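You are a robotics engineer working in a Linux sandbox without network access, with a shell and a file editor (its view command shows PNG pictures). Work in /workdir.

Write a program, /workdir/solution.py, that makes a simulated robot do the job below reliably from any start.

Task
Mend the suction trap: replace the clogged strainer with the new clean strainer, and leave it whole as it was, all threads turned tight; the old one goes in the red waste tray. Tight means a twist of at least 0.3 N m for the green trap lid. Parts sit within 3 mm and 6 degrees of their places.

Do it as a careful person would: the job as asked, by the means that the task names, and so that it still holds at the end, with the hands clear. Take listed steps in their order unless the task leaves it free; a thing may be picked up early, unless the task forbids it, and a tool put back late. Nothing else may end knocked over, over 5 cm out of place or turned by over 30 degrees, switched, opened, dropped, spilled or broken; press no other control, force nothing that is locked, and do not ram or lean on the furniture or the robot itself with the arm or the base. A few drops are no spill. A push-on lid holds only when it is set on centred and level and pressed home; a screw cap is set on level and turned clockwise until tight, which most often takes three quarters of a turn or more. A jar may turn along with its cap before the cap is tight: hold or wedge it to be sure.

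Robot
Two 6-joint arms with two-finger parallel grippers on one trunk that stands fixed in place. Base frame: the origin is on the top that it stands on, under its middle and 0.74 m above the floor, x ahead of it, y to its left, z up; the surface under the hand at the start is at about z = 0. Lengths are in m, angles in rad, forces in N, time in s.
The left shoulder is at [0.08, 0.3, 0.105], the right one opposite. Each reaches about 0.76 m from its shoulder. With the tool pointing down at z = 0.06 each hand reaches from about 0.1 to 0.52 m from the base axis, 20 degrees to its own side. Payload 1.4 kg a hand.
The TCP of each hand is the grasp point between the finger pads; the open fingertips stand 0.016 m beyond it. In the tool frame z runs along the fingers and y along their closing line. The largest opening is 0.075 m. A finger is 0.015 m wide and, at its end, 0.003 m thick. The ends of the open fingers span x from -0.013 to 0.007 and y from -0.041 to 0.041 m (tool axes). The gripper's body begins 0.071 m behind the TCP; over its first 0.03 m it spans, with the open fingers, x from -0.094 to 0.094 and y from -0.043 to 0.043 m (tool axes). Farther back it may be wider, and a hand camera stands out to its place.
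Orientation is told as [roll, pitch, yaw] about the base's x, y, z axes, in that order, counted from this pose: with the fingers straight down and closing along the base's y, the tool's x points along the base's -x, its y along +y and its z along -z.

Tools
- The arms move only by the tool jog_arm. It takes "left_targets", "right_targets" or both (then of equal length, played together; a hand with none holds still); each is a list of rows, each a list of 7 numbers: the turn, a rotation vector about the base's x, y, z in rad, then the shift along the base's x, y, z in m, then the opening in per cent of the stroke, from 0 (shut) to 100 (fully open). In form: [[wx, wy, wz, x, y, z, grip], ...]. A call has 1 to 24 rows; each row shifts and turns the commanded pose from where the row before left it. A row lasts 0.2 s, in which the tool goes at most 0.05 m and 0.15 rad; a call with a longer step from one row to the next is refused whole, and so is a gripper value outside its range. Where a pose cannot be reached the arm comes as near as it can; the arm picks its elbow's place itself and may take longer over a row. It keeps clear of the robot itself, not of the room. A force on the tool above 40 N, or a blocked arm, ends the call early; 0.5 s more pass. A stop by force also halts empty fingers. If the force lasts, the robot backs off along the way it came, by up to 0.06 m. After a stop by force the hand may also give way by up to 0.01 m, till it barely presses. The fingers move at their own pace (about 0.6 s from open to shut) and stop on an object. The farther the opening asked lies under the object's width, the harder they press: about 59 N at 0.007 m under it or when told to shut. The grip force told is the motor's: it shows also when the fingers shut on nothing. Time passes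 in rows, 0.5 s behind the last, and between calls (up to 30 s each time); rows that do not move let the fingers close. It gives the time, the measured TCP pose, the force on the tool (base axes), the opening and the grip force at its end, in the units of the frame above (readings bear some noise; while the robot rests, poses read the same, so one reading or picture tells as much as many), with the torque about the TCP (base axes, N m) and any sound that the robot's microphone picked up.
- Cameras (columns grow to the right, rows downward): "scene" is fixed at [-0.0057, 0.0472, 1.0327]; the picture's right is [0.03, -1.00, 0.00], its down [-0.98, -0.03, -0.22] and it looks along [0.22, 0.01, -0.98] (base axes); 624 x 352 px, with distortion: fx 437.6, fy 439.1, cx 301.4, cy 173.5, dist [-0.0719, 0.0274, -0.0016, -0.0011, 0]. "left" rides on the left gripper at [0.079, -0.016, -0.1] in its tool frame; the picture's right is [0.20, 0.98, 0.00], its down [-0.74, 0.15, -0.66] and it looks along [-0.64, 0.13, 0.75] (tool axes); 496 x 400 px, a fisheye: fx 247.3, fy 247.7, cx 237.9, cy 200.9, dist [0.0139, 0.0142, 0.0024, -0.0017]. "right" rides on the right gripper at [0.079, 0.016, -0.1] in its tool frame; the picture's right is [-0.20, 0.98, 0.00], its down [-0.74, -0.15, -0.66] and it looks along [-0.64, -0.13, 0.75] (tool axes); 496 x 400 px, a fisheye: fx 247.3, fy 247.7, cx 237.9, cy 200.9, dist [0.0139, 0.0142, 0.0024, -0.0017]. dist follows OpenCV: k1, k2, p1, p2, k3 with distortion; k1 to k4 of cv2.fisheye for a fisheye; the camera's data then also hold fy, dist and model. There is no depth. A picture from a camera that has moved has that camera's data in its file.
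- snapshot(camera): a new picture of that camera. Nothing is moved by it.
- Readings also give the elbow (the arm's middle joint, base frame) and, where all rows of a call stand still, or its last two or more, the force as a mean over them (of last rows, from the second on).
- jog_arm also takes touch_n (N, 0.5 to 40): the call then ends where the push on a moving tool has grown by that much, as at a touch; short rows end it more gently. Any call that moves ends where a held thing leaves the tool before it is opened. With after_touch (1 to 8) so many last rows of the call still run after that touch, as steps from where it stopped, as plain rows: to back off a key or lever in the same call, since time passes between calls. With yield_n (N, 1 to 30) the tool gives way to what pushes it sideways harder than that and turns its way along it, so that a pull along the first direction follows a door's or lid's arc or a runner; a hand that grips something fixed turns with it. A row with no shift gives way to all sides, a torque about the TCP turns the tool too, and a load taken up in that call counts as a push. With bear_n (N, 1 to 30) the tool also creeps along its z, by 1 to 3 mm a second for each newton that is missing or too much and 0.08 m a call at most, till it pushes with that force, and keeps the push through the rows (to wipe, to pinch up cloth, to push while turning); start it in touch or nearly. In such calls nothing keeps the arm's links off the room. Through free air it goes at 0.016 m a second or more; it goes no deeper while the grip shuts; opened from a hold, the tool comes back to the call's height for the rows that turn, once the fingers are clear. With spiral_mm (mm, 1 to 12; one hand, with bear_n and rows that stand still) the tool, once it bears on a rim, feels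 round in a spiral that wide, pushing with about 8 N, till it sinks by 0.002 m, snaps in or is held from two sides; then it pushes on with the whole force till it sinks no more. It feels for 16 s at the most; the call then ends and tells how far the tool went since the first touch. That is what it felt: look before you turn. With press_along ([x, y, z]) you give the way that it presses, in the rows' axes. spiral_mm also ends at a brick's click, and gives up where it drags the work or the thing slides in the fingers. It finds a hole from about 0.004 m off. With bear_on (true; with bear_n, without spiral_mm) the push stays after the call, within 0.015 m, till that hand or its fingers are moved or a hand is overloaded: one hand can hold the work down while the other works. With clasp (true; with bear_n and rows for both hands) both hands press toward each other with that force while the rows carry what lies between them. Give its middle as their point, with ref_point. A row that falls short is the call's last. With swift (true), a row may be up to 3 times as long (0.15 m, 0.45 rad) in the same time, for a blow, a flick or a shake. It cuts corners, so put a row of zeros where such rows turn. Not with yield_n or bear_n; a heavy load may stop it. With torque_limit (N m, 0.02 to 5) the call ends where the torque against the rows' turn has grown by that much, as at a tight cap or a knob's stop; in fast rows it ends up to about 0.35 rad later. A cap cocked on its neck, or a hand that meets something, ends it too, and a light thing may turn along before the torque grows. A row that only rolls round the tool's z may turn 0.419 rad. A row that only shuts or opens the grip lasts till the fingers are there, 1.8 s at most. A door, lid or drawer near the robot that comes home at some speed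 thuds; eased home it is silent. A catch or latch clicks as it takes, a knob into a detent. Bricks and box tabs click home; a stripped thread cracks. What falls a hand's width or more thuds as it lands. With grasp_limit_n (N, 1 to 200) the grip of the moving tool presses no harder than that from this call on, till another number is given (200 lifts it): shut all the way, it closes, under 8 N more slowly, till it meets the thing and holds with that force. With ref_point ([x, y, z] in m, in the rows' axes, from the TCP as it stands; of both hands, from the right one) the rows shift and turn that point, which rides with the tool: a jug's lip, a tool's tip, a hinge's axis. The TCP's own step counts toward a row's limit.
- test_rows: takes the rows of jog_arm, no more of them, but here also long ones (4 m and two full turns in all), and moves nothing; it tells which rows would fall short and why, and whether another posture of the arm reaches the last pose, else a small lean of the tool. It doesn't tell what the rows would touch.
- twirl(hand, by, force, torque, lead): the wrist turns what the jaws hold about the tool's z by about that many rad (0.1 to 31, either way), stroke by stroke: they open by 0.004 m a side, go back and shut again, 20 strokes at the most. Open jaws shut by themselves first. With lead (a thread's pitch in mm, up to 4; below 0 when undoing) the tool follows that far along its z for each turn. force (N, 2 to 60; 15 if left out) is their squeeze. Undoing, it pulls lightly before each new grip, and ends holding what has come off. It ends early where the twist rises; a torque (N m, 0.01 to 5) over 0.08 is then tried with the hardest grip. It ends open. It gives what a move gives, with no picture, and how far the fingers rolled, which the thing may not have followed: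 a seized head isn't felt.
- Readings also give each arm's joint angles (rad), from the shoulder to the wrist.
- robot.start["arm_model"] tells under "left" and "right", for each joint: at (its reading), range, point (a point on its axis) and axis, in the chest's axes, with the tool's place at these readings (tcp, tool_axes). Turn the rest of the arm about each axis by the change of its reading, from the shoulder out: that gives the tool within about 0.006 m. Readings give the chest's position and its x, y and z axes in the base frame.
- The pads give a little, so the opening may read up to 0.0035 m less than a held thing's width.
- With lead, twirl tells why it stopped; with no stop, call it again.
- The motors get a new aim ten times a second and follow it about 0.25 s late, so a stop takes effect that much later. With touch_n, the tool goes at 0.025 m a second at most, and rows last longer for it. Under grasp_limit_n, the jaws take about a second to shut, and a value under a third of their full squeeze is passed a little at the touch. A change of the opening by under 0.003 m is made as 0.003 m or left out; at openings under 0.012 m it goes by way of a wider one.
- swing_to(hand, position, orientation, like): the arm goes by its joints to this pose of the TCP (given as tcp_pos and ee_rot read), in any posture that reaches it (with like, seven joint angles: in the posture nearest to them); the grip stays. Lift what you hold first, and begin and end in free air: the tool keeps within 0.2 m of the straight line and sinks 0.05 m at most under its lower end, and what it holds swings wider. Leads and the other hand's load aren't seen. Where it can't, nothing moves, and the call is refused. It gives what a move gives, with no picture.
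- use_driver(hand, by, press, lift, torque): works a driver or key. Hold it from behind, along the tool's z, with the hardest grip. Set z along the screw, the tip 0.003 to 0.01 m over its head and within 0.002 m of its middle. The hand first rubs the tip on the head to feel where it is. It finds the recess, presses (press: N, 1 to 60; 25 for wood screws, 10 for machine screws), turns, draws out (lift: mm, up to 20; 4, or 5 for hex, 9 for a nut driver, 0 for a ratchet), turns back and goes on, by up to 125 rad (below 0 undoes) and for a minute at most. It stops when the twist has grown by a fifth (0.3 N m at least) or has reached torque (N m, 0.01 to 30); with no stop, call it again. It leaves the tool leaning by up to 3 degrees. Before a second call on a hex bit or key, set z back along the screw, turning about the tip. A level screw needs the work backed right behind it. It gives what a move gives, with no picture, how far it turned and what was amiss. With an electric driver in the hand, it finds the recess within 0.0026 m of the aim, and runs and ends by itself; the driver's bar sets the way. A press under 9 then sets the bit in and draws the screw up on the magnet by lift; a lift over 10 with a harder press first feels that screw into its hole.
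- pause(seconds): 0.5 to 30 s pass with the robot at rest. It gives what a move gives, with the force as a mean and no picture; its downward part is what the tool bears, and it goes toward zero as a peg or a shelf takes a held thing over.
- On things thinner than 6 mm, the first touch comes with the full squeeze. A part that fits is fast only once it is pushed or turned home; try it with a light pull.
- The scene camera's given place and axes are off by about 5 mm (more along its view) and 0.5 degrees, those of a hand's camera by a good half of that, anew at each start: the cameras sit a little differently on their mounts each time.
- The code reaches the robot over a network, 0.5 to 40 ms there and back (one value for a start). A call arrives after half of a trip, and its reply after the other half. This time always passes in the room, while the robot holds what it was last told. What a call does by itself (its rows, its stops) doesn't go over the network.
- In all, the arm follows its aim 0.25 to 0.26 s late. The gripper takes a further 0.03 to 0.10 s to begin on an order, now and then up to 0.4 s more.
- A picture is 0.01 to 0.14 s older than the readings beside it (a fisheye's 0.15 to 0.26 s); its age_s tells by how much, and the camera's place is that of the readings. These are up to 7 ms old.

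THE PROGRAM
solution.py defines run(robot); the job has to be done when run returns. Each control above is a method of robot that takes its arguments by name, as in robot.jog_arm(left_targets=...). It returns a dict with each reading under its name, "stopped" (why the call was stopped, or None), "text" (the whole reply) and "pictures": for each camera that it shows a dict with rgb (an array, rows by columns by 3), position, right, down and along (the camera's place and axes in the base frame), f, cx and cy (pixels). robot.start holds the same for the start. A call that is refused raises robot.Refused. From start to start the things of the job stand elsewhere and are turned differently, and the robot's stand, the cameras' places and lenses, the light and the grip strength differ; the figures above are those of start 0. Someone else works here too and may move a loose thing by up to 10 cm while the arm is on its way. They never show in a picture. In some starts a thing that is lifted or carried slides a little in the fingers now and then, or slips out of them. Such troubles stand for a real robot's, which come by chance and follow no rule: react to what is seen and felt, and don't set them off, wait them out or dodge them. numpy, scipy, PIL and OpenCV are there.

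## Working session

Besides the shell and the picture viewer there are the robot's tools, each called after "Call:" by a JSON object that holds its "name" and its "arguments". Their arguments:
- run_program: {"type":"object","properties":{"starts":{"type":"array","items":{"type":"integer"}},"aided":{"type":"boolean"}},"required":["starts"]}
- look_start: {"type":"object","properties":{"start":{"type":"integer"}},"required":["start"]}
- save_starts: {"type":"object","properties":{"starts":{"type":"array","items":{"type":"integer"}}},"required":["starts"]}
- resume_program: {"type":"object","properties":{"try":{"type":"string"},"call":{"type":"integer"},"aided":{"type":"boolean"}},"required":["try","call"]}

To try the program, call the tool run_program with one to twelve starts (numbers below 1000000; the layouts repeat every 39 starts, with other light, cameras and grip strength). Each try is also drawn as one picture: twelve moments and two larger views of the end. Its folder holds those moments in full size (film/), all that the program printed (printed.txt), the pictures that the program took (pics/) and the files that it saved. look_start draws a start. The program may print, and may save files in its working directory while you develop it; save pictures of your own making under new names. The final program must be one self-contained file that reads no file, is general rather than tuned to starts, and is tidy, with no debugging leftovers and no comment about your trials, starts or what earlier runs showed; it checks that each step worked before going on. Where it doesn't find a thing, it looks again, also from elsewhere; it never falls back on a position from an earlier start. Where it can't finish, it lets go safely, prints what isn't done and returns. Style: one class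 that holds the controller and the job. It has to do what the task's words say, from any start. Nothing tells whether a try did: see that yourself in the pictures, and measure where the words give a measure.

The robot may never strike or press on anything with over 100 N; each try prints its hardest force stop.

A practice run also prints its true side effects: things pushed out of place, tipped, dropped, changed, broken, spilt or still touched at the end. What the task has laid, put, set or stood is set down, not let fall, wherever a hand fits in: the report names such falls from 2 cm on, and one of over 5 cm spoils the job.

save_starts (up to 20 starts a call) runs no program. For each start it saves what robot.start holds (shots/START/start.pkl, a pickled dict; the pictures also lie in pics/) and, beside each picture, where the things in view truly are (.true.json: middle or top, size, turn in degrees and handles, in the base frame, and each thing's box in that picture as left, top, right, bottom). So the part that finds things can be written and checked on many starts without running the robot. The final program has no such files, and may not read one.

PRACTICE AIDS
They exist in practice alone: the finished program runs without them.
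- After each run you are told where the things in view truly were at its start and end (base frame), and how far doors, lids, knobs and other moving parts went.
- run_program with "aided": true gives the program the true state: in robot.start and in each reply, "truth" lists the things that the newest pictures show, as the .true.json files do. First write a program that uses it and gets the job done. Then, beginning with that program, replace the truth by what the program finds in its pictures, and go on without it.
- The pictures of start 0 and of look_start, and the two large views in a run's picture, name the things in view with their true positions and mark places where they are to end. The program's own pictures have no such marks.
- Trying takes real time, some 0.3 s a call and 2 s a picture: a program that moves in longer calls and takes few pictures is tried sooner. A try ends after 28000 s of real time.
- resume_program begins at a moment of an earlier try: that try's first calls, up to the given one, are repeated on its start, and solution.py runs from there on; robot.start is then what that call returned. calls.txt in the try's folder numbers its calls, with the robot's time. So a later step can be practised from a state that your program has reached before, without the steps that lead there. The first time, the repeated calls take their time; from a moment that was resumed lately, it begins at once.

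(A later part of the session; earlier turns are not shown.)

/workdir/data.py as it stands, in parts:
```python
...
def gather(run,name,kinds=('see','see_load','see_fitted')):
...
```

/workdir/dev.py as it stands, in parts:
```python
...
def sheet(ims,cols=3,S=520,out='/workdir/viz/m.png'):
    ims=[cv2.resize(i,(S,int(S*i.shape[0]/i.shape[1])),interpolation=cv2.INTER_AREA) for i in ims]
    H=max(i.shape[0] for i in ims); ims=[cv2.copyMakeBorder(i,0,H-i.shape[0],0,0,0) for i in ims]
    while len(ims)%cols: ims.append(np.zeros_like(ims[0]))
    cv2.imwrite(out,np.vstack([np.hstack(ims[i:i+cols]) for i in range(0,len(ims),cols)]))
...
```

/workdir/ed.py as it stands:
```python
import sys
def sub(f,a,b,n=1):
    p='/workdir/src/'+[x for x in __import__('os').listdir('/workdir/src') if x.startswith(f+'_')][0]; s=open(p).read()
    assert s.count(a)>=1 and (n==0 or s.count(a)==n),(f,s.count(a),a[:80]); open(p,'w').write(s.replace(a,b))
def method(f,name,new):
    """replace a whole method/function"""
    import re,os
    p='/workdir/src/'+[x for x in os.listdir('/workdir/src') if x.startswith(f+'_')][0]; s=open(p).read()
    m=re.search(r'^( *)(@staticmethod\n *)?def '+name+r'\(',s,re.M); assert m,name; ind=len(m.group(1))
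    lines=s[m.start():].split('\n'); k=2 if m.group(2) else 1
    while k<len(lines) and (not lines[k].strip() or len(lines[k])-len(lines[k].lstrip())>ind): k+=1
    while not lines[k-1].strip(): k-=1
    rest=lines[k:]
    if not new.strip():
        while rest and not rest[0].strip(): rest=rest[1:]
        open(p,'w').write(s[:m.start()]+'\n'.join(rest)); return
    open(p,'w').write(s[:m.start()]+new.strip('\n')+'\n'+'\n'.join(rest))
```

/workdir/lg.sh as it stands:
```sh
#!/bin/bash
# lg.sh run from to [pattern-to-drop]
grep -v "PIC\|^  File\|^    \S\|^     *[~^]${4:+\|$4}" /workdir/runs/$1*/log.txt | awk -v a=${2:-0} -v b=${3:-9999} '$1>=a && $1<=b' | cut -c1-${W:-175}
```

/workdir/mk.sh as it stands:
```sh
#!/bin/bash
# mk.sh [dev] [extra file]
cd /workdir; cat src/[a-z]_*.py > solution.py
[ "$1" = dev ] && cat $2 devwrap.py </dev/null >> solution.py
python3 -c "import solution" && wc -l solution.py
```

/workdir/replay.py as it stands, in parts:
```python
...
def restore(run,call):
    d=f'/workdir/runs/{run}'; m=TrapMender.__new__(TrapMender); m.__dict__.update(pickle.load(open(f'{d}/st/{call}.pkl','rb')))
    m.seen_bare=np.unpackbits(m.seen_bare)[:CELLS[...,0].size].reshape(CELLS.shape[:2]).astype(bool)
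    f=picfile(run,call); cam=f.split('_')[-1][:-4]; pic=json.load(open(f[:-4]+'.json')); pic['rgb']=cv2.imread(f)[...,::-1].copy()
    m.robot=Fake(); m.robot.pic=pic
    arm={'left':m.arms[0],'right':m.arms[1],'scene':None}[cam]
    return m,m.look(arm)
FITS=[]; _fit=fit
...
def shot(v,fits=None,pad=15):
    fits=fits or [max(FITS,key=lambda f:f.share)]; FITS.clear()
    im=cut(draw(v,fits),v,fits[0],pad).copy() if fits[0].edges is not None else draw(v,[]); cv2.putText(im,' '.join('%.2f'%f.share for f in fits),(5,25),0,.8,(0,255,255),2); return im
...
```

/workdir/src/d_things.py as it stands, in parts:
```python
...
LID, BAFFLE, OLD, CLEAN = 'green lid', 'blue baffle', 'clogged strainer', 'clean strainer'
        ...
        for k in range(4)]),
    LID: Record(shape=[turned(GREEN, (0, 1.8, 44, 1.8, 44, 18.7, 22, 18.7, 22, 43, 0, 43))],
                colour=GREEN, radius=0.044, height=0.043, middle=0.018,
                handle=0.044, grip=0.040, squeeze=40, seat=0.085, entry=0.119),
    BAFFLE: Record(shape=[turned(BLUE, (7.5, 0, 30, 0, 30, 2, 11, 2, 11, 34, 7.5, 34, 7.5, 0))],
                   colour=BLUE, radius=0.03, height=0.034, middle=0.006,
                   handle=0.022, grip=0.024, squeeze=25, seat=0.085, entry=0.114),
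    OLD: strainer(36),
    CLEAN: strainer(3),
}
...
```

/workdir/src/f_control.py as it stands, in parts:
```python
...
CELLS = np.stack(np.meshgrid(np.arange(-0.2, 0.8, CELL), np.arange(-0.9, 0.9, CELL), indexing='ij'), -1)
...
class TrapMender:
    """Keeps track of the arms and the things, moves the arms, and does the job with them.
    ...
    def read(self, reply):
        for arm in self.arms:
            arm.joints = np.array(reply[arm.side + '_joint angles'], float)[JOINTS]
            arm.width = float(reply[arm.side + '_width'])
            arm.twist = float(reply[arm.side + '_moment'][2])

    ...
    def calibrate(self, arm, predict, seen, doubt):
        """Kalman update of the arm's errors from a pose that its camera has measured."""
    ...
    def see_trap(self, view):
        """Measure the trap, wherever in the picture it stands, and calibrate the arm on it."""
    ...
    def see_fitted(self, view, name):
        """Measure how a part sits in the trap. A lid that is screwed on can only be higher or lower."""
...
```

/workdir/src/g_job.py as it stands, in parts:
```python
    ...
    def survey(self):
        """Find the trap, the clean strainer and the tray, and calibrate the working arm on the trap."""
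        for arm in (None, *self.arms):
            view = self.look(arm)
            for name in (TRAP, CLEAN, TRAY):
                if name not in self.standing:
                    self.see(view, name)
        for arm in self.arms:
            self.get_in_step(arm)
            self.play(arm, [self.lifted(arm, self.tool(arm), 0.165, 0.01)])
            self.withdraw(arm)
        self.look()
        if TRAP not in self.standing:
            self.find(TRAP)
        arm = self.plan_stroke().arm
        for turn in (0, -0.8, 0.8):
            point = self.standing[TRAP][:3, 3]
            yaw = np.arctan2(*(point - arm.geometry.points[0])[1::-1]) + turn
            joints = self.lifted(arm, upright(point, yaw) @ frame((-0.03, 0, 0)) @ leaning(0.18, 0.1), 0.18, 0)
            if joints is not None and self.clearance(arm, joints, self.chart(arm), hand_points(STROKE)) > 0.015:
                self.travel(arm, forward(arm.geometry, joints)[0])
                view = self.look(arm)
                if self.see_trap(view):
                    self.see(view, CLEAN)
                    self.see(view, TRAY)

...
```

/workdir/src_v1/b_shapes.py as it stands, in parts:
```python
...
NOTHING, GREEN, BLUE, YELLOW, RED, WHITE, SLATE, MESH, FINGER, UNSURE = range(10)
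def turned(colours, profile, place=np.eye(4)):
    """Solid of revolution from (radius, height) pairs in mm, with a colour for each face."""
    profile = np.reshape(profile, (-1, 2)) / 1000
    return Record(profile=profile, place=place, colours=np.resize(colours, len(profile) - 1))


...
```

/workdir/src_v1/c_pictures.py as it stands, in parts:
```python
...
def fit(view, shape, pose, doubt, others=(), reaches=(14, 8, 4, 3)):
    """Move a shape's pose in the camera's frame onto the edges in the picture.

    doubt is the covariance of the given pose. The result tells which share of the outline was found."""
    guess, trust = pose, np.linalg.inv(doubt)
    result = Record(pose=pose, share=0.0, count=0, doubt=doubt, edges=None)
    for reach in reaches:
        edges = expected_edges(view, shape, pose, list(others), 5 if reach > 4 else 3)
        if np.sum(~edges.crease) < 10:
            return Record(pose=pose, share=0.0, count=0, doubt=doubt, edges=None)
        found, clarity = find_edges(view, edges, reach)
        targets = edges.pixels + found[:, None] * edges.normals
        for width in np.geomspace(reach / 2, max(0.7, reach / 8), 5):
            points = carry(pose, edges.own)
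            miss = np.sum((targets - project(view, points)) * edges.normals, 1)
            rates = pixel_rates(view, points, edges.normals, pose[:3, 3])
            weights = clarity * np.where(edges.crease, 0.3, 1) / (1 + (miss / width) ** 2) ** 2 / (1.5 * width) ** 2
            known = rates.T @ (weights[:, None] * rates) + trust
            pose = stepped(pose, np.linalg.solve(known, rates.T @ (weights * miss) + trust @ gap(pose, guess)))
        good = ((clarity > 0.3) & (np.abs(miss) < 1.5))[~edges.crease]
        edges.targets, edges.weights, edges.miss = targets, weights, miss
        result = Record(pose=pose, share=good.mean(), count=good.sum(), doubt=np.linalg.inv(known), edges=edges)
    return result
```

View /workdir/viz/m.png

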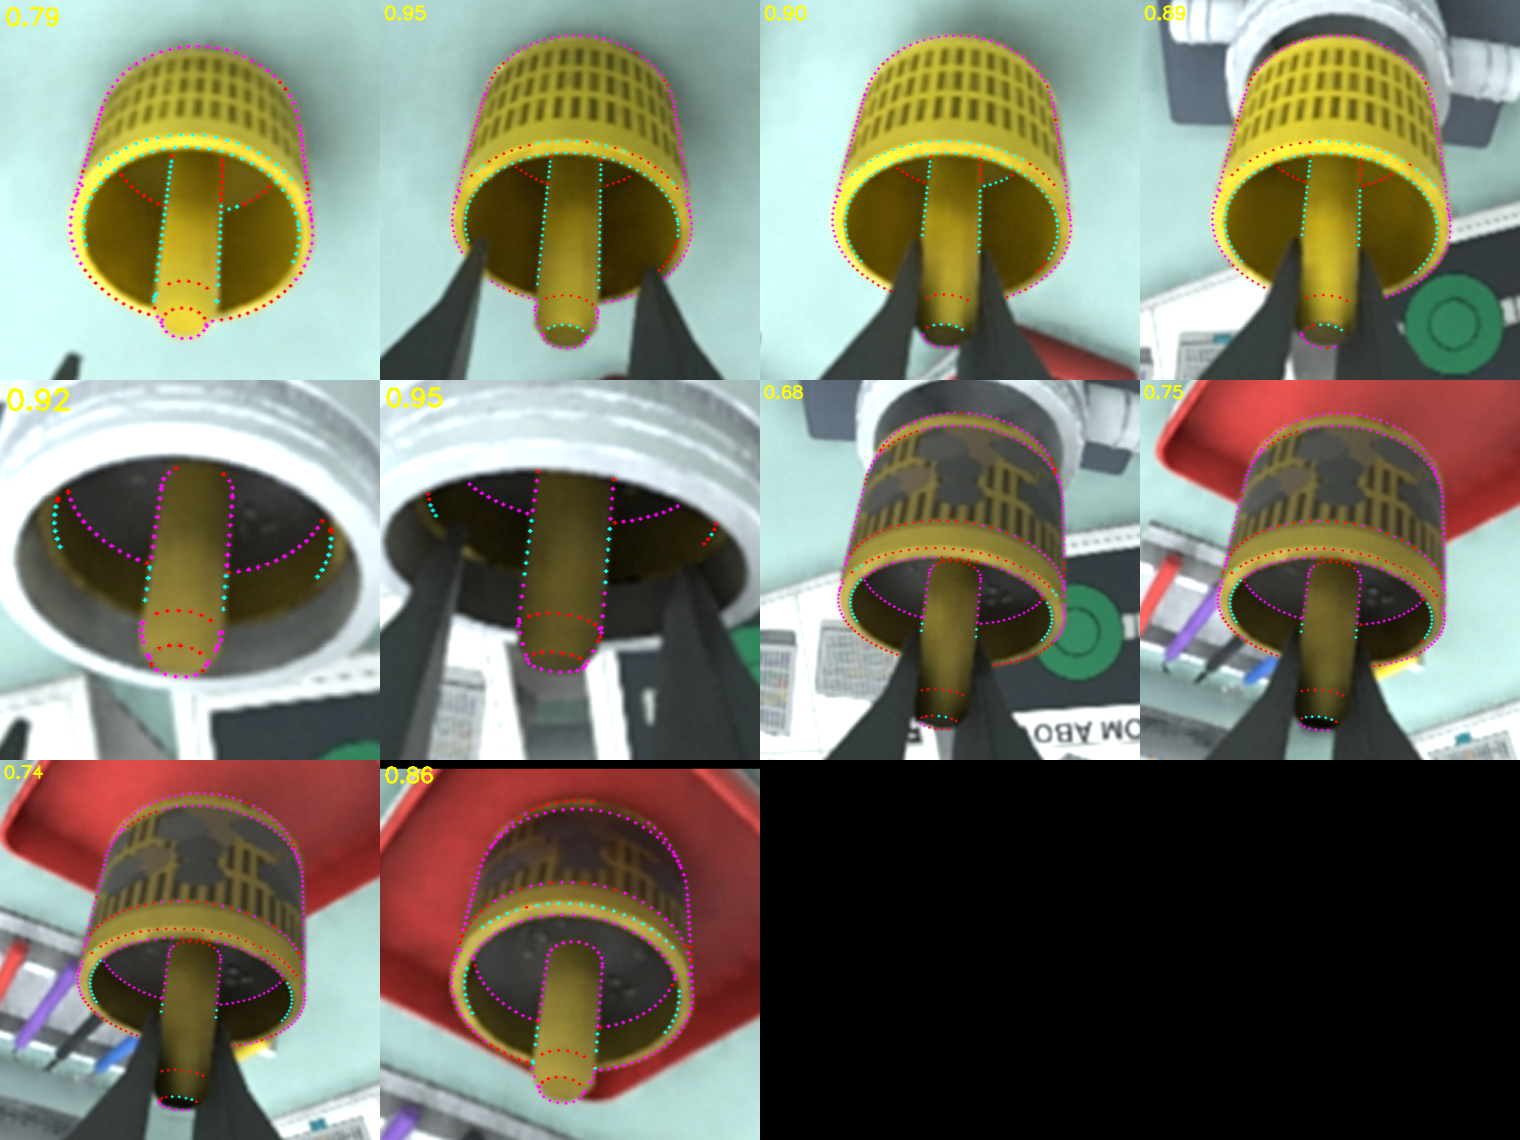

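```bash
cd /workdir && cat > p5.py <<'E'
from ed import *
method('d','strainer','''
def strainer(colours, wall):
    """A strainer: a basket with the given wall and floor, and a stem in its middle."""
    return Record(shape=[turned(colours, (0, 0, 29.3, 0, *wall, 7.1, 73, 4.9, 79, 0, 79))], colour=YELLOW,
                  radius=0.03, height=0.079, middle=0.035, handle=0.014, grip=0.069, squeeze=25, seat=0.035, entry=0.098)
''')
sub('d','strainer(36)','''strainer((YELLOW, YELLOW, MESH, YELLOW, YELLOW, YELLOW, MESH, YELLOW, YELLOW, YELLOW),
                  (30, 7.5, 30, 41.5, 30, 49.4, 26.7, 49.4, 26.7, 36, 7.1, 36))''')
sub('d','strainer(3)','strainer(YELLOW, (30, 49.2, 26.7, 49.2, 26.7, 3, 7.1, 3))')
sub('c','''        if np.sum(~edges.crease) < 10:''','''        if len(edges.own) < 10:''')
sub('c','''        good = ((clarity > 0.3) & (np.abs(miss) < 1.5))[~edges.crease]
''','''        good = (clarity > 0.3) & (np.abs(miss) < 1.5)
        outline, creases = good[~edges.crease], 0.4 * good[edges.crease].sum()
        count = outline.sum() + creases
''')
sub('c','share=good.mean(), count=good.sum(),','share=count / (len(outline) + creases + 1), count=count,')
E
python3 p5.py; cat > t19.py <<'E'
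from data import *
def mk(ro=30,z0=0,zd=2,rt=11,zt=34,ri=7.5,rb=11):
    return [turned(BLUE,(ri,z0,ro,z0,ro,zd,rb,zd,rt,zt,ri,zt,ri,z0))]
D=gather('014',BAFFLE); print(len(D))
P=calib.calibrate(D,mk,dict(ro=30,z0=0.2,zd=3,rt=11,zt=34,ri=7.5,rb=11),dict(ro=.3,z0=1,zd=2,rt=.5,zt=.5,ri=1,rb=1),5)
ims=[shot(d.view,[d.fit]) for d in D if d.fit.edges is not None]
D=gather('014',LID); print(len(D))
def mk(ro=44,z0=1.8,zd=18.7,rk=22,zt=43,rb=22,r1=44):
    return [turned(GREEN,(0,z0,ro,z0,r1,zd,rb,zd,rk,zt,0,zt))]
P=calib.calibrate(D,mk,dict(ro=44,z0=1.8,zd=18.7,rk=22,zt=43,rb=22,r1=44),dict(ro=.3,z0=1,zd=2,rk=.5,zt=.5,rb=1,r1=.5),5)
ims+=[shot(d.view,[d.fit]) for d in D if d.fit.edges is not None]
m,v=restore('014_start26',199); m.see_trap(v); FITS.clear(); print(m.see_fitted(v,CLEAN),m.fitted[CLEAN][:3,3]); ims.append(shot(v))
sheet([np.clip(i*1.3,0,255).astype(np.uint8) for i in ims],5,300)
E
python3 t19.py && echo OK
```

```text
5
0 5 [0.9126 0.401 ] {'ro': 30.1, 'z0': 0.6, 'zd': 3.25, 'rt': 11.06, 'zt': 33.99, 'ri': 7.47, 'rb': 11.06}
1 5 [0.9222 0.2363] {'ro': 30.14, 'z0': 0.67, 'zd': 3.26, 'rt': 11.12, 'zt': 33.94, 'ri': 7.45, 'rb': 11.06}
2 5 [0.9249 0.2273] {'ro': 30.16, 'z0': 0.75, 'zd': 3.3, 'rt': 11.18, 'zt': 33.91, 'ri': 7.45, 'rb': 11.07}
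3 5 [0.9172 0.2237] {'ro': 30.18, 'z0': 0.82, 'zd': 3.32, 'rt': 11.22, 'zt': 33.89, 'ri': 7.45, 'rb': 11.07}
4 5 [0.9301 0.2126] {'ro': 30.18, 'z0': 0.86, 'zd': 3.32, 'rt': 11.26, 'zt': 33.89, 'ri': 7.44, 'rb': 11.07}
3
0 3 [0.8669 0.3273] {'ro': 43.93, 'z0': 2.28, 'zd': 18.83, 'rk': 21.93, 'zt': 43.03, 'rb': 21.78, 'r1': 43.75}
1 3 [0.8651 0.3207] {'ro': 43.87, 'z0': 2.5, 'zd': 18.85, 'rk': 21.89, 'zt': 42.97, 'rb': 21.62, 'r1': 43.6}
2 3 [0.8616 0.3263] {'ro': 43.84, 'z0': 2.66, 'zd': 18.83, 'rk': 21.86, 'zt': 42.9, 'rb': 21.49, 'r1': 43.49}
3 3 [0.8681 0.277 ] {'ro': 43.8, 'z0': 2.81, 'zd': 18.82, 'rk': 21.82, 'zt': 42.84, 'rb': 21.38, 'r1': 43.39}
4 3 [0.8753 0.2919] {'ro': 43.8, 'z0': 2.93, 'zd': 18.78, 'rk': 21.78, 'zt': 42.8, 'rb': 21.3, 'r1': 43.33}
True [ 0.0005 -0.0011  0.0359]
OK
```

```bash
cd /workdir && python3 - <<'E'
from ed import *
sub('d','(7.5, 0, 30, 0, 30, 2, 11, 2, 11, 34, 7.5, 34, 7.5, 0)','(7.5, 0.6, 30.1, 0.6, 30.1, 3.3, 11.1, 3.3, 11.1, 34, 7.5, 34, 7.5, 0.6)')
sub('d','(0, 1.8, 44, 1.8, 44, 18.7, 22, 18.7, 22, 43, 0, 43)','(0, 2.2, 43.9, 2.2, 43.8, 18.8, 21.9, 18.8, 21.9, 43, 0, 43)')
E
./mk.sh dev
```

```text
1607 solution.py
```

Call:
{"name": "run_program", "arguments": {"starts": [26], "aided": true}}

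```text
start 26: the program ran to its end; ended at 648 s after 405 calls; force stops 0; side effects: none; picture: runs/015_start26/film.png
truly, at the start (base frame, m): suction trap middle [0.39, 0.052, 0.049], turned -121.0 degrees; clean strainer middle [0.135, 0.019, 0.04], turned -131.0 degrees; green trap lid middle [0.39, 0.052, 0.107], turned -121.0 degrees; red waste tray top [0.265, -0.179, 0.004], turned -97.0 degrees; yellow probe middle [0.391, -0.382, 0.019], turned -90.0 degrees; green plugger middle [0.359, -0.382, 0.019], turned -90.0 degrees; blue mirror middle [0.327, -0.387, 0.019], turned -90.0 degrees; instrument rest middle [0.31, -0.368, 0.01], turned -90.0 degrees; black spatula middle [0.295, -0.386, 0.019], turned -90.0 degrees; purple burnisher middle [0.263, -0.382, 0.019], turned -90.0 degrees; red waste tray middle [0.265, -0.179, 0.014], turned -97.0 degrees; red scaler middle [0.231, -0.382, 0.019], turned -90.0 degrees; leaflet middle [0.624, -0.28, 0.133], turned -90.0 degrees; leaflet middle [0.649, 0.168, 0.133], turned -92.0 degrees; large cassette lid middle [0.437, -0.61, 0.125], turned to 112.0 degrees (shut 0.0, open 112.0); large steel cassette middle [0.31, -0.61, 0.018], turned -90.0 degrees
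truly, at the end (base frame, m): suction trap middle [0.391, 0.052, 0.049], turned -121.0 degrees; green trap lid middle [0.391, 0.052, 0.107], turned -88.0 degrees; clogged strainer middle [0.265, -0.18, 0.044], turned -153.0 degrees; red waste tray top [0.265, -0.179, 0.004], turned -97.0 degrees; purple burnisher middle [0.263, -0.382, 0.019], turned -90.0 degrees; red scaler middle [0.231, -0.382, 0.019], turned -90.0 degrees; black spatula middle [0.295, -0.386, 0.019], turned -90.0 degrees; blue mirror middle [0.327, -0.387, 0.019], turned -90.0 degrees; instrument rest middle [0.31, -0.368, 0.01], turned -90.0 degrees; green plugger middle [0.359, -0.382, 0.019], turned -90.0 degrees; yellow probe middle [0.391, -0.382, 0.019], turned -90.0 degrees; large steel cassette middle [0.31, -0.61, 0.018], turned -90.0 degrees; large cassette lid middle [0.437, -0.61, 0.125], turned to 112.0 degrees (shut 0.0, open 112.0); red waste tray middle [0.265, -0.179, 0.014], turned -97.0 degrees; leaflet middle [0.624, -0.28, 0.133], turned -90.0 degrees
truly, parts that move: large cassette lid turns from 0 (shut) to 112 (open) degrees: 112 at the start, 112 to 112 on the way, 112 at the end
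Setback: the green lid has caught on its way in.
calls 405 pics 53 clock 648.1 cpu 23
```

```bash
cd /workdir && W=150 ./lg.sh 015 195 405 "settle\|see_trap\|travel\|plan_\| follow" | head -70; W=120 ./lg.sh 015 195 405 | grep follow | awk '{printf "%s %s %s | ", $1,$5,$NF} NR%8==0{print ""}'
```

```text
 195  323.8   see blue baffle True 0.94/0.93/0.99 at [472 195 1] tilt 0.0 err [-14.0 -1.8 0.6] ttilt 0 rel [-0.8 3.4 0.6]
 201  331.8   squeeze 0.0221 F[-6 1 0] M[0.04 0.01 -0.04] 22.0
 203  333.8   see_load True 0.89/0.93/0.91 at [471 196 23] tilt 1.0 err [-13.9 -1.8 0.8] ttilt 1 rel [-0.7 3.3 0.8] grip [0.8 0.1 0.4] axis [-12.1 -0.
 203  333.8  leave blue baffle 
 205  338.2   see_load True 0.95/0.91/0.92 at [375 47 126] tilt 0.7 err [-13.4 -4.1 0.3] ttilt 1 rel [-0.3 1.0 0.3] grip [1.2 -0.0 0.3] axis [-11.2 -0
 208  340.8   see_load True 0.96/0.90/0.91 at [380 47 124] tilt 0.6 err [-13.1 -4.0 1.5] ttilt 1 rel [-1.5 0.8 1.5] grip [1.3 -0.1 0.3] axis [-10.9 -0
 208  340.8   insert left
 213  346.9    sink 21 above -0.8 xy [0.2 1.5] F[7 -5 3] M[0.04 0.05 0.01]
 214  348.1    sink 14 above -0.5 xy [-1.0 -0.1] F[7 -4 3] M[0.04 0.01 0.00]
 215  349.2    sink 7 above -0.7 xy [-1.2 1.6] F[3 -2 -0] M[0.01 0.05 0.01]
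 216  350.4    sink 0 above 1.4 xy [-1.1 -0.7] F[6 -4 4] M[0.02 -0.02 -0.02]
 217  351.5    sink -4 above 4.6 xy [-0.4 0.9] F[5 -5 4] M[0.00 0.00 0.02]
 221  355.9   see_fitted blue baffle True 0.87/0.86/0.92 at [378 47 87] tilt 0.7 err [-13.9 -3.6 2.2] ttilt 0 rel [-2.1 1.2 2.2] in [-0.1 0.1 87.2]
 221  355.9 move green lid suction trap
 221  355.9  take green lid 
 224  360.9   see green lid True 0.96/0.97/1.00 at [231 130 0] tilt 0.0 err [-14.6 -4.2 -0.5] ttilt 0 rel [-2.8 0.6 -0.5]
 229  366.6   see green lid True 0.95/0.93/0.99 at [232 130 1] tilt 0.0 err [-14.3 -4.0 0.2] ttilt 0 rel [-2.5 0.7 0.2]
 231  369.7   squeeze 0.0427 F[2 -0 3] M[-0.02 0.13 -0.04] 35.1
 233  371.6   see_load True 0.91/0.88/0.95 at [229 134 26] tilt 0.4 err [-14.2 -3.2 -0.5] ttilt 1 rel [-2.4 1.6 -0.5] grip [-0.7 -0.1 -0.2] axis [-16.
 233  371.6  leave green lid 
 235  375.8   see_load True 0.77/0.93/0.95 at [373 48 141] tilt 0.3 err [-13.1 -2.5 0.2] ttilt 1 rel [-1.2 2.3 0.2] grip [-0.6 -0.2 -0.6] axis [-16.7 
 235  375.8   insert left
 241  383.5    sink 20 above 1.1 xy [1.5 -0.9] F[5 -5 3] M[0.06 0.05 0.04]
 242  384.9    sink 10 above 0.1 xy [0.4 -0.6] F[6 -4 2] M[0.04 0.04 0.04]
 243  386.2    sink 0 above 8.2 xy [0.1 0.0] F[3 -4 3] M[0.12 0.08 0.05]
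 243  386.2    !! insert the green lid has caught on its way in
 243  386.2   !! leave the green lid has caught on its way in
 243  386.2  !! move the green lid has caught on its way in
 243  386.2 recover 
 244  388.0 move green lid suction trap
 244  388.0  leave green lid 
 246  389.3   see_load True 0.76/0.91/0.95 at [379 49 140] tilt 0.2 err [-13.7 -3.0 1.6] ttilt 1 rel [-2.7 0.9 1.6] grip [-0.6 -0.3 -0.6] axis [-16.9 
 246  389.3   insert left
 251  395.8    sink 20 above 0.1 xy [0.7 0.5] F[5 -5 2] M[0.10 0.06 -0.01]
 252  397.2    sink 10 above -0.1 xy [0.4 -0.1] F[6 -4 3] M[0.08 0.04 -0.02]
 253  398.5    sink 0 above 2.3 xy [-1.4 0.9] F[7 -6 4] M[0.18 0.16 0.03]
 254  399.7    sink -4 above 5.6 xy [-0.6 1.6] F[6 -5 4] M[0.25 0.19 0.07]
 258  403.9   see_fitted green lid True 0.94/0.97/1.00 at [378 50 92] tilt 0.3 err [-13.1 -2.4 0.8] ttilt 0 rel [-1.1 1.2 0.8] in [-0.4 -1.5 92.3]
 258  403.9 screw_on 
 261  406.5  see_fitted green lid True 0.97/0.97/1.00 at [377 48 92] tilt 0.3 err [-13.6 -4.2 0.5] ttilt 0 rel [-1.3 0.1 0.5] in [0.7 -1.2 92.0]
 264  409.8  see_fitted green lid True 0.96/0.96/0.99 at [377 49 92] tilt 0.9 err [-14.4 -3.3 0.7] ttilt 0 rel [-1.7 0.8 0.7] in [0.1 -1.6 92.3]
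 272  422.6  see_fitted green lid True 0.94/0.98/1.00 at [377 49 91] tilt 0.5 err [-14.5 -3.0 -0.3] ttilt 0 rel [-1.4 0.4 -0.3] in [0.4 -1.2 91.2]
 275  427.0  squeeze 0.0432 F[5 -6 4] M[0.18 0.15 0.05] 34.9
 304  480.1  see_fitted green lid True 0.93/0.97/0.99 at [377 49 89] tilt 0.5 err [-14.2 -3.1 -0.0] ttilt 0 rel [-1.4 0.4 -0.0] in [0.4 -1.2 89.5]
 308  485.4  squeeze 0.0432 F[2 -3 -0] M[0.02 -0.10 -0.02] 34.0
 337  538.3  see_fitted green lid True 0.92/0.98/0.99 at [377 48 88] tilt 0.5 err [-13.9 -3.5 0.5] ttilt 0 rel [-1.3 0.2 0.5] in [0.5 -1.0 88.0]
 344  547.1  squeeze 0.0432 F[2 -1 -0] M[-0.04 -0.20 -0.03] 34.7
 373  600.0  see_fitted green lid True 0.94/0.97/0.99 at [377 48 86] tilt 0.6 err [-14.2 -3.6 -0.6] ttilt 0 rel [-1.5 0.2 -0.6] in [0.6 -1.1 85.9]
 380  608.8  squeeze 0.0432 F[-1 1 -0] M[0.02 -0.01 0.02] 34.1
 403  642.0  see_fitted green lid True 0.98/0.97/1.00 at [378 49 85] tilt 0.5 err [-13.4 -3.3 -0.3] ttilt 0 rel [-1.1 0.4 -0.3] in [0.2 -1.0 85.2]
 403  642.0 withdraw left
 404  646.9 withdraw right
 405  648.1 left errors [3.4 -3.0 12.1 51.3 2.3 30.6 -0.5 -0.3 -2.2 -4.3 -0.9 1.8 378.7 48.3 -2124.9] lag [-6.9 -3.8 10.1 -2.8 -1.3 -3.6 7.6 19.2 8.4 
 405  648.1 right errors [0.0 0.0 0.0 0.0 0.0 0.0 -1.1 1.5 1.7 -1.4 -0.2 -0.0 0.0 0.0 0.0] lag [1.1 3.8 -1.2 -4.2 -1.7 -0.4 6.7 16.9 12.7 8.8 10.6 7.4
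276 0.615 0.12] | 277 0.497 0.11] | 278 0.375 0.14] | 279 0.259 0.09] | 280 0.136 0.13] | 281 0.018 0.11] | 282 -0.099 0.11] | 283 -0.225 0.12] | 
284 -0.346 0.14] | 285 -0.463 0.12] | 286 -0.586 0.12] | 287 -0.702 0.16] | 288 -0.823 0.09] | 289 -0.943 0.12] | 290 -1.062 0.15] | 291 -1.178 0.15] | 
292 -1.308 0.11] | 293 -1.422 0.14] | 294 -1.543 0.12] | 295 -1.663 0.13] | 296 -1.785 0.08] | 297 -1.896 0.13] | 298 -2.024 0.13] | 309 0.613 0.09] | 
310 0.493 0.10] | 311 0.372 0.12] | 312 0.256 0.13] | 313 0.133 0.09] | 314 0.018 0.11] | 315 -0.104 0.11] | 316 -0.230 0.12] | 317 -0.342 0.13] | 
318 -0.468 0.10] | 319 -0.582 0.15] | 320 -0.699 0.13] | 321 -0.828 0.13] | 322 -0.940 0.15] | 323 -1.064 0.16] | 324 -1.185 0.12] | 325 -1.304 0.13] | 
326 -1.425 0.14] | 327 -1.543 0.16] | 328 -1.665 0.10] | 329 -1.787 0.12] | 330 -1.900 0.12] | 331 -2.024 0.11] | 345 0.605 0.13] | 346 0.492 0.15] | 
347 0.369 0.10] | 348 0.256 0.13] | 349 0.129 0.14] | 350 0.010 0.18] | 351 -0.108 0.12] | 352 -0.233 0.11] | 353 -0.353 0.14] | 354 -0.468 0.14] | 
355 -0.596 0.11] | 356 -0.713 0.14] | 357 -0.833 0.11] | 358 -0.949 0.11] | 359 -1.075 0.14] | 360 -1.187 0.08] | 361 -1.315 0.12] | 362 -1.432 0.12] | 
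363 -1.551 0.16] | 364 -1.671 0.10] | 365 -1.789 0.11] | 366 -1.910 0.11] | 367 -2.028 0.15] | 381 0.609 0.15] | 382 0.491 0.07] | 383 0.375 0.17] | 
384 0.252 0.11] | 385 0.135 0.13] | 386 0.024 0.19] | 387 -0.087 0.31] | 388 -0.113 0.36] | 389 -0.141 0.39] | 390 -0.163 0.45] | 391 -0.195 0.47] | 
392 -0.220 0.48] | 393 -0.248 0.49] | 394 -0.273 0.54] | 395 -0.307 0.52] | 396 -0.346 0.40] | 397 -0.372 0.45] | 398 -0.391 0.53] | 399 -0.418 0.58] | 
```

View /workdir/runs/015_start26/film.png

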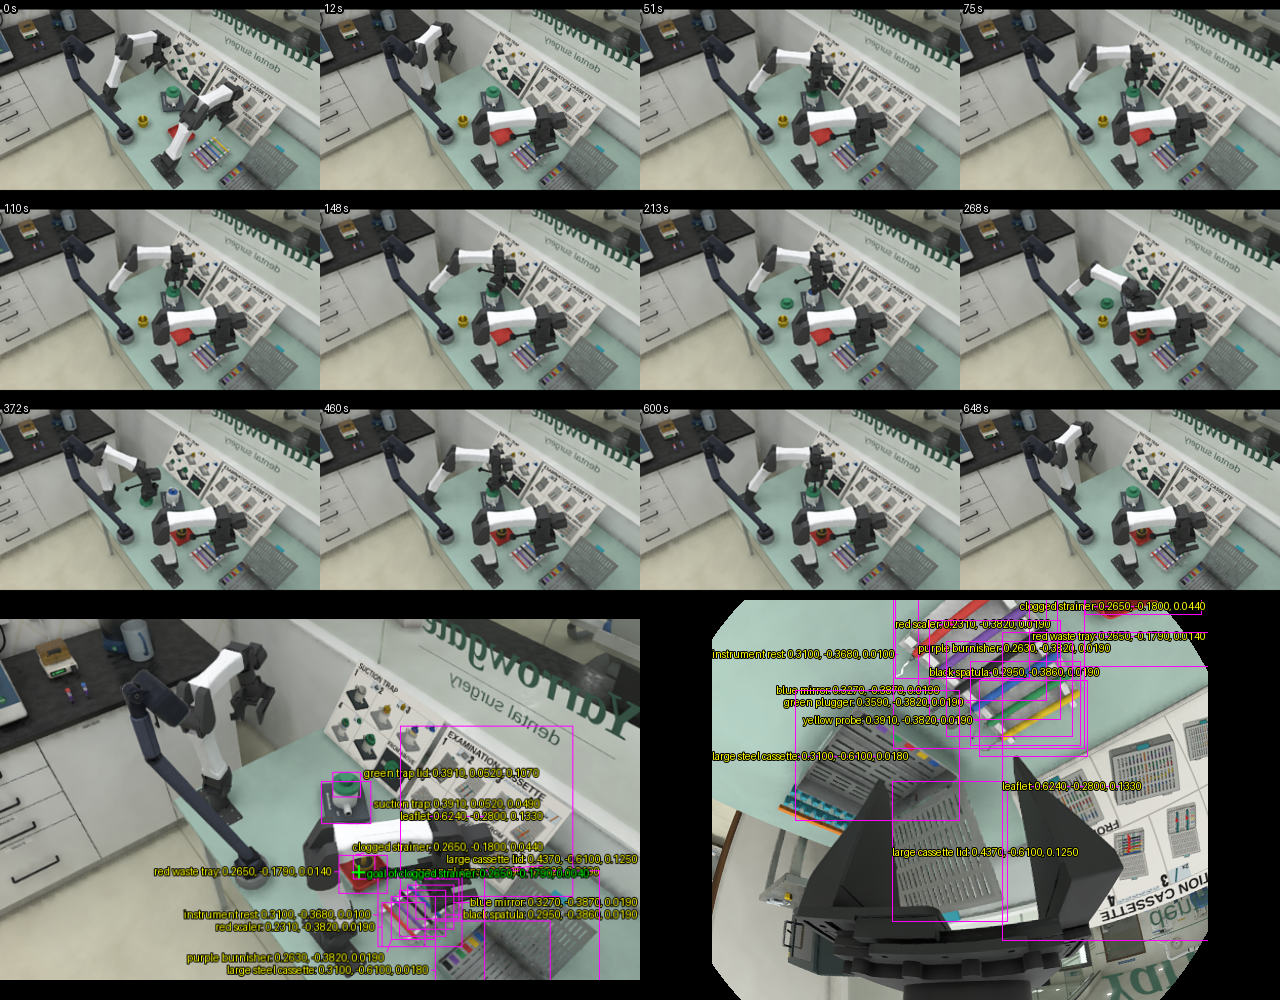

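```bash
cd /workdir && cat > res.py <<'E'
# res.py RUN PICCALL 'code using m'  -> dev solution that resumes at call PICCALL-1
import sys,glob,base64,subprocess,textwrap
d=glob.glob(f'/workdir/runs/{sys.argv[1]}*')[0]; b=base64.b64encode(open(f'{d}/st/{sys.argv[2]}.pkl','rb').read()).decode()
open('/workdir/extra.py','w').write(f'''
def run(robot):
    import pickle,base64
    m=TrapMender.__new__(TrapMender); m.__dict__.update(pickle.loads(base64.b64decode("{b}"))); m.robot=robot
    m.seen_bare=np.unpackbits(m.seen_bare)[:CELLS[...,0].size].reshape(CELLS.shape[:2]).astype(bool)
    _ST.calls={int(sys.argv[2])-1}; _ST.m=m
'''+textwrap.indent(sys.argv[3],'    ')+'\n')
subprocess.run(['/workdir/mk.sh','dev','extra.py']); print('resume',d.split('/')[-1],int(sys.argv[2])-1)
E
python3 res.py 015 373 '
st=m.plan_stroke(); arm=st.arm
start=m.grip_lid(st,st.high); a=0
for k in range(44):
    s=0.15 if k<4 else 0.05
    m.follow(arm,m.helix(start,-a,-a-s,0.003),free=False); a+=s
    if k%5==4:
        robot.snapshot(camera="left"); print(k,"%.2f"%a,"tw",arm.twist,[(t["yaw"],t["centre"]) for n,t in _ST.truth.items() if "trap" in n])
m.let_go(arm,LID); m.rise(arm,0.04)
'
```

```text
1623 solution.py
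resume 015_start26 372
```

Call:
{"name": "resume_program", "arguments": {"try": "015_start26", "call": 372, "aided": true}}

```text
start 26: the program ran to its end; ended at 689 s after 64 calls; force stops 0; side effects: none; picture: runs/016_start26/film.png
truly, at the start (base frame, m): suction trap middle [0.39, 0.052, 0.049], turned -121.0 degrees; clean strainer middle [0.135, 0.019, 0.04], turned -131.0 degrees; green trap lid middle [0.39, 0.052, 0.107], turned -121.0 degrees; red waste tray top [0.265, -0.179, 0.004], turned -97.0 degrees; yellow probe middle [0.391, -0.382, 0.019], turned -90.0 degrees; green plugger middle [0.359, -0.382, 0.019], turned -90.0 degrees; blue mirror middle [0.327, -0.387, 0.019], turned -90.0 degrees; instrument rest middle [0.31, -0.368, 0.01], turned -90.0 degrees; black spatula middle [0.295, -0.386, 0.019], turned -90.0 degrees; purple burnisher middle [0.263, -0.382, 0.019], turned -90.0 degrees; red waste tray middle [0.265, -0.179, 0.014], turned -97.0 degrees; red scaler middle [0.231, -0.382, 0.019], turned -90.0 degrees; leaflet middle [0.624, -0.28, 0.133], turned -90.0 degrees; leaflet middle [0.649, 0.168, 0.133], turned -92.0 degrees; large cassette lid middle [0.437, -0.61, 0.125], turned to 112.0 degrees (shut 0.0, open 112.0); large steel cassette middle [0.31, -0.61, 0.018], turned -90.0 degrees
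truly, at the end (base frame, m): suction trap middle [0.391, 0.052, 0.049], turned -121.0 degrees; green trap lid middle [0.391, 0.052, 0.107], turned -95.0 degrees; clogged strainer middle [0.265, -0.18, 0.044], turned -153.0 degrees; red waste tray top [0.265, -0.179, 0.004], turned -97.0 degrees; purple burnisher middle [0.263, -0.382, 0.019], turned -90.0 degrees; red scaler middle [0.231, -0.382, 0.019], turned -90.0 degrees; black spatula middle [0.295, -0.386, 0.019], turned -90.0 degrees; blue mirror middle [0.327, -0.387, 0.019], turned -90.0 degrees; instrument rest middle [0.31, -0.368, 0.01], turned -90.0 degrees; green plugger middle [0.359, -0.382, 0.019], turned -90.0 degrees; yellow probe middle [0.391, -0.382, 0.019], turned -90.0 degrees; large steel cassette middle [0.31, -0.61, 0.018], turned -90.0 degrees; large cassette lid middle [0.437, -0.61, 0.125], turned to 112.0 degrees (shut 0.0, open 112.0); leaflet middle [0.649, 0.168, 0.133], turned -92.0 degrees; red waste tray middle [0.265, -0.179, 0.014], turned -97.0 degrees; leaflet middle [0.624, -0.28, 0.133], turned -90.0 degrees
truly, parts that move: large cassette lid turns from 0 (shut) to 112 (open) degrees: 112 at the start, 112 to 112 on the way, 112 at the end
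4 0.65 tw 0.1 [(-121.0, [0.391, 0.052, 0.049]), (-66.0, [0.391, 0.052, 0.107])]
9 0.90 tw 0.39 [(-121.0, [0.391, 0.052, 0.049]), (-78.0, [0.391, 0.052, 0.107])]
14 1.15 tw 0.6 [(-121.0, [0.391, 0.052, 0.049]), (-89.0, [0.391, 0.052, 0.107])]
19 1.40 tw 0.77 [(-121.0, [0.391, 0.052, 0.049]), (-95.0, [0.391, 0.052, 0.107])]
24 1.65 tw 0.5 [(-121.0, [0.391, 0.052, 0.049]), (-95.0, [0.391, 0.052, 0.107])]
29 1.90 tw 0.52 [(-121.0, [0.391, 0.052, 0.049]), (-95.0, [0.391, 0.052, 0.107])]
34 2.15 tw 0.93 [(-121.0, [0.391, 0.052, 0.049]), (-95.0, [0.391, 0.052, 0.107])]
39 2.40 tw 0.36 [(-121.0, [0.391, 0.052, 0.049]), (-95.0, [0.391, 0.052, 0.107])]
calls 436 pics 9 clock 688.8 cpu 1
```

```bash
cd /workdir && W=120 ./lg.sh 016 | grep follow | awk '{printf "%s %s | ", $5,$NF} NR%11==0{print ""}'; ./lg.sh 016 | grep -v follow | tail -8 | cut -c1-150
```

```text
0.409 0.12] | 0.260 0.12] | 0.105 0.12] | -0.039 0.13] | -0.096 0.10] | -0.135 0.13] | -0.185 0.19] | -0.227 0.26] | -0.265 0.30] | -0.313 0.39] | -0.360 0.42] | 
-0.397 0.47] | -0.449 0.56] | -0.494 0.57] | -0.537 0.60] | -0.587 0.62] | -0.637 0.66] | -0.670 0.79] | -0.705 0.96] | -0.767 0.77] | -0.830 0.67] | -0.892 0.59] | 
-0.954 0.49] | -1.018 0.39] | -1.052 0.50] | -1.074 0.77] | -1.113 0.90] | -1.145 1.01] | -1.233 0.72] | -1.293 0.52] | -1.349 0.52] | -1.409 0.37] | -1.452 0.50] | 
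-1.480 0.71] | -1.515 0.93] | -1.579 0.71] | -1.638 0.60] | -1.696 0.52] | -1.763 0.46] | -1.817 0.36] | -1.839 0.66] | -1.869 0.85] | -1.905 0.99] | -1.981 0.73] | 
 372    0.0 plan_stroke left lean 12 -2.07 0.55
 375  604.1 see_trap True 0.93/0.91/0.91 at [378 48 0] tilt 0.0 err [-12.7 -3.9 -0.0] ttilt 0 yaw -121.8/-121.0
 375  604.1 see_fitted green lid True 0.92/0.98/0.99 at [377 48 86] tilt 0.6 err [-14.0 -3.9 -0.8] ttilt 0 rel [-1.4 0.0 -0.8] in [0.7 -0.9 85.7]
 379  608.9 settle [0.2 0.1 0.9 0.4 0.9 1.1]
 381  611.6 squeeze 0.043 F[-8 8 -1] M[-0.42 -0.42 -0.04] 34.3
 436  688.8 left errors [2.4 -2.7 12.3 51.0 1.3 29.6 -0.5 -0.3 -2.3 -4.0 -1.0 1.9 378.3 48.1 -2126.4] lag [3.0 -14.3 11.7 -3.8 0.9 0.8 6.6 23.9 19.3 1
 436  688.8 right errors [0.0 0.0 0.0 0.0 0.0 0.0 -1.1 1.5 1.7 -1.4 -0.2 -0.0 0.0 0.0 0.0] lag [1.1 4.9 -2.4 -1.5 -2.6 1.9 6.7 16.5 13.8 11.2 11.4 9.6
```

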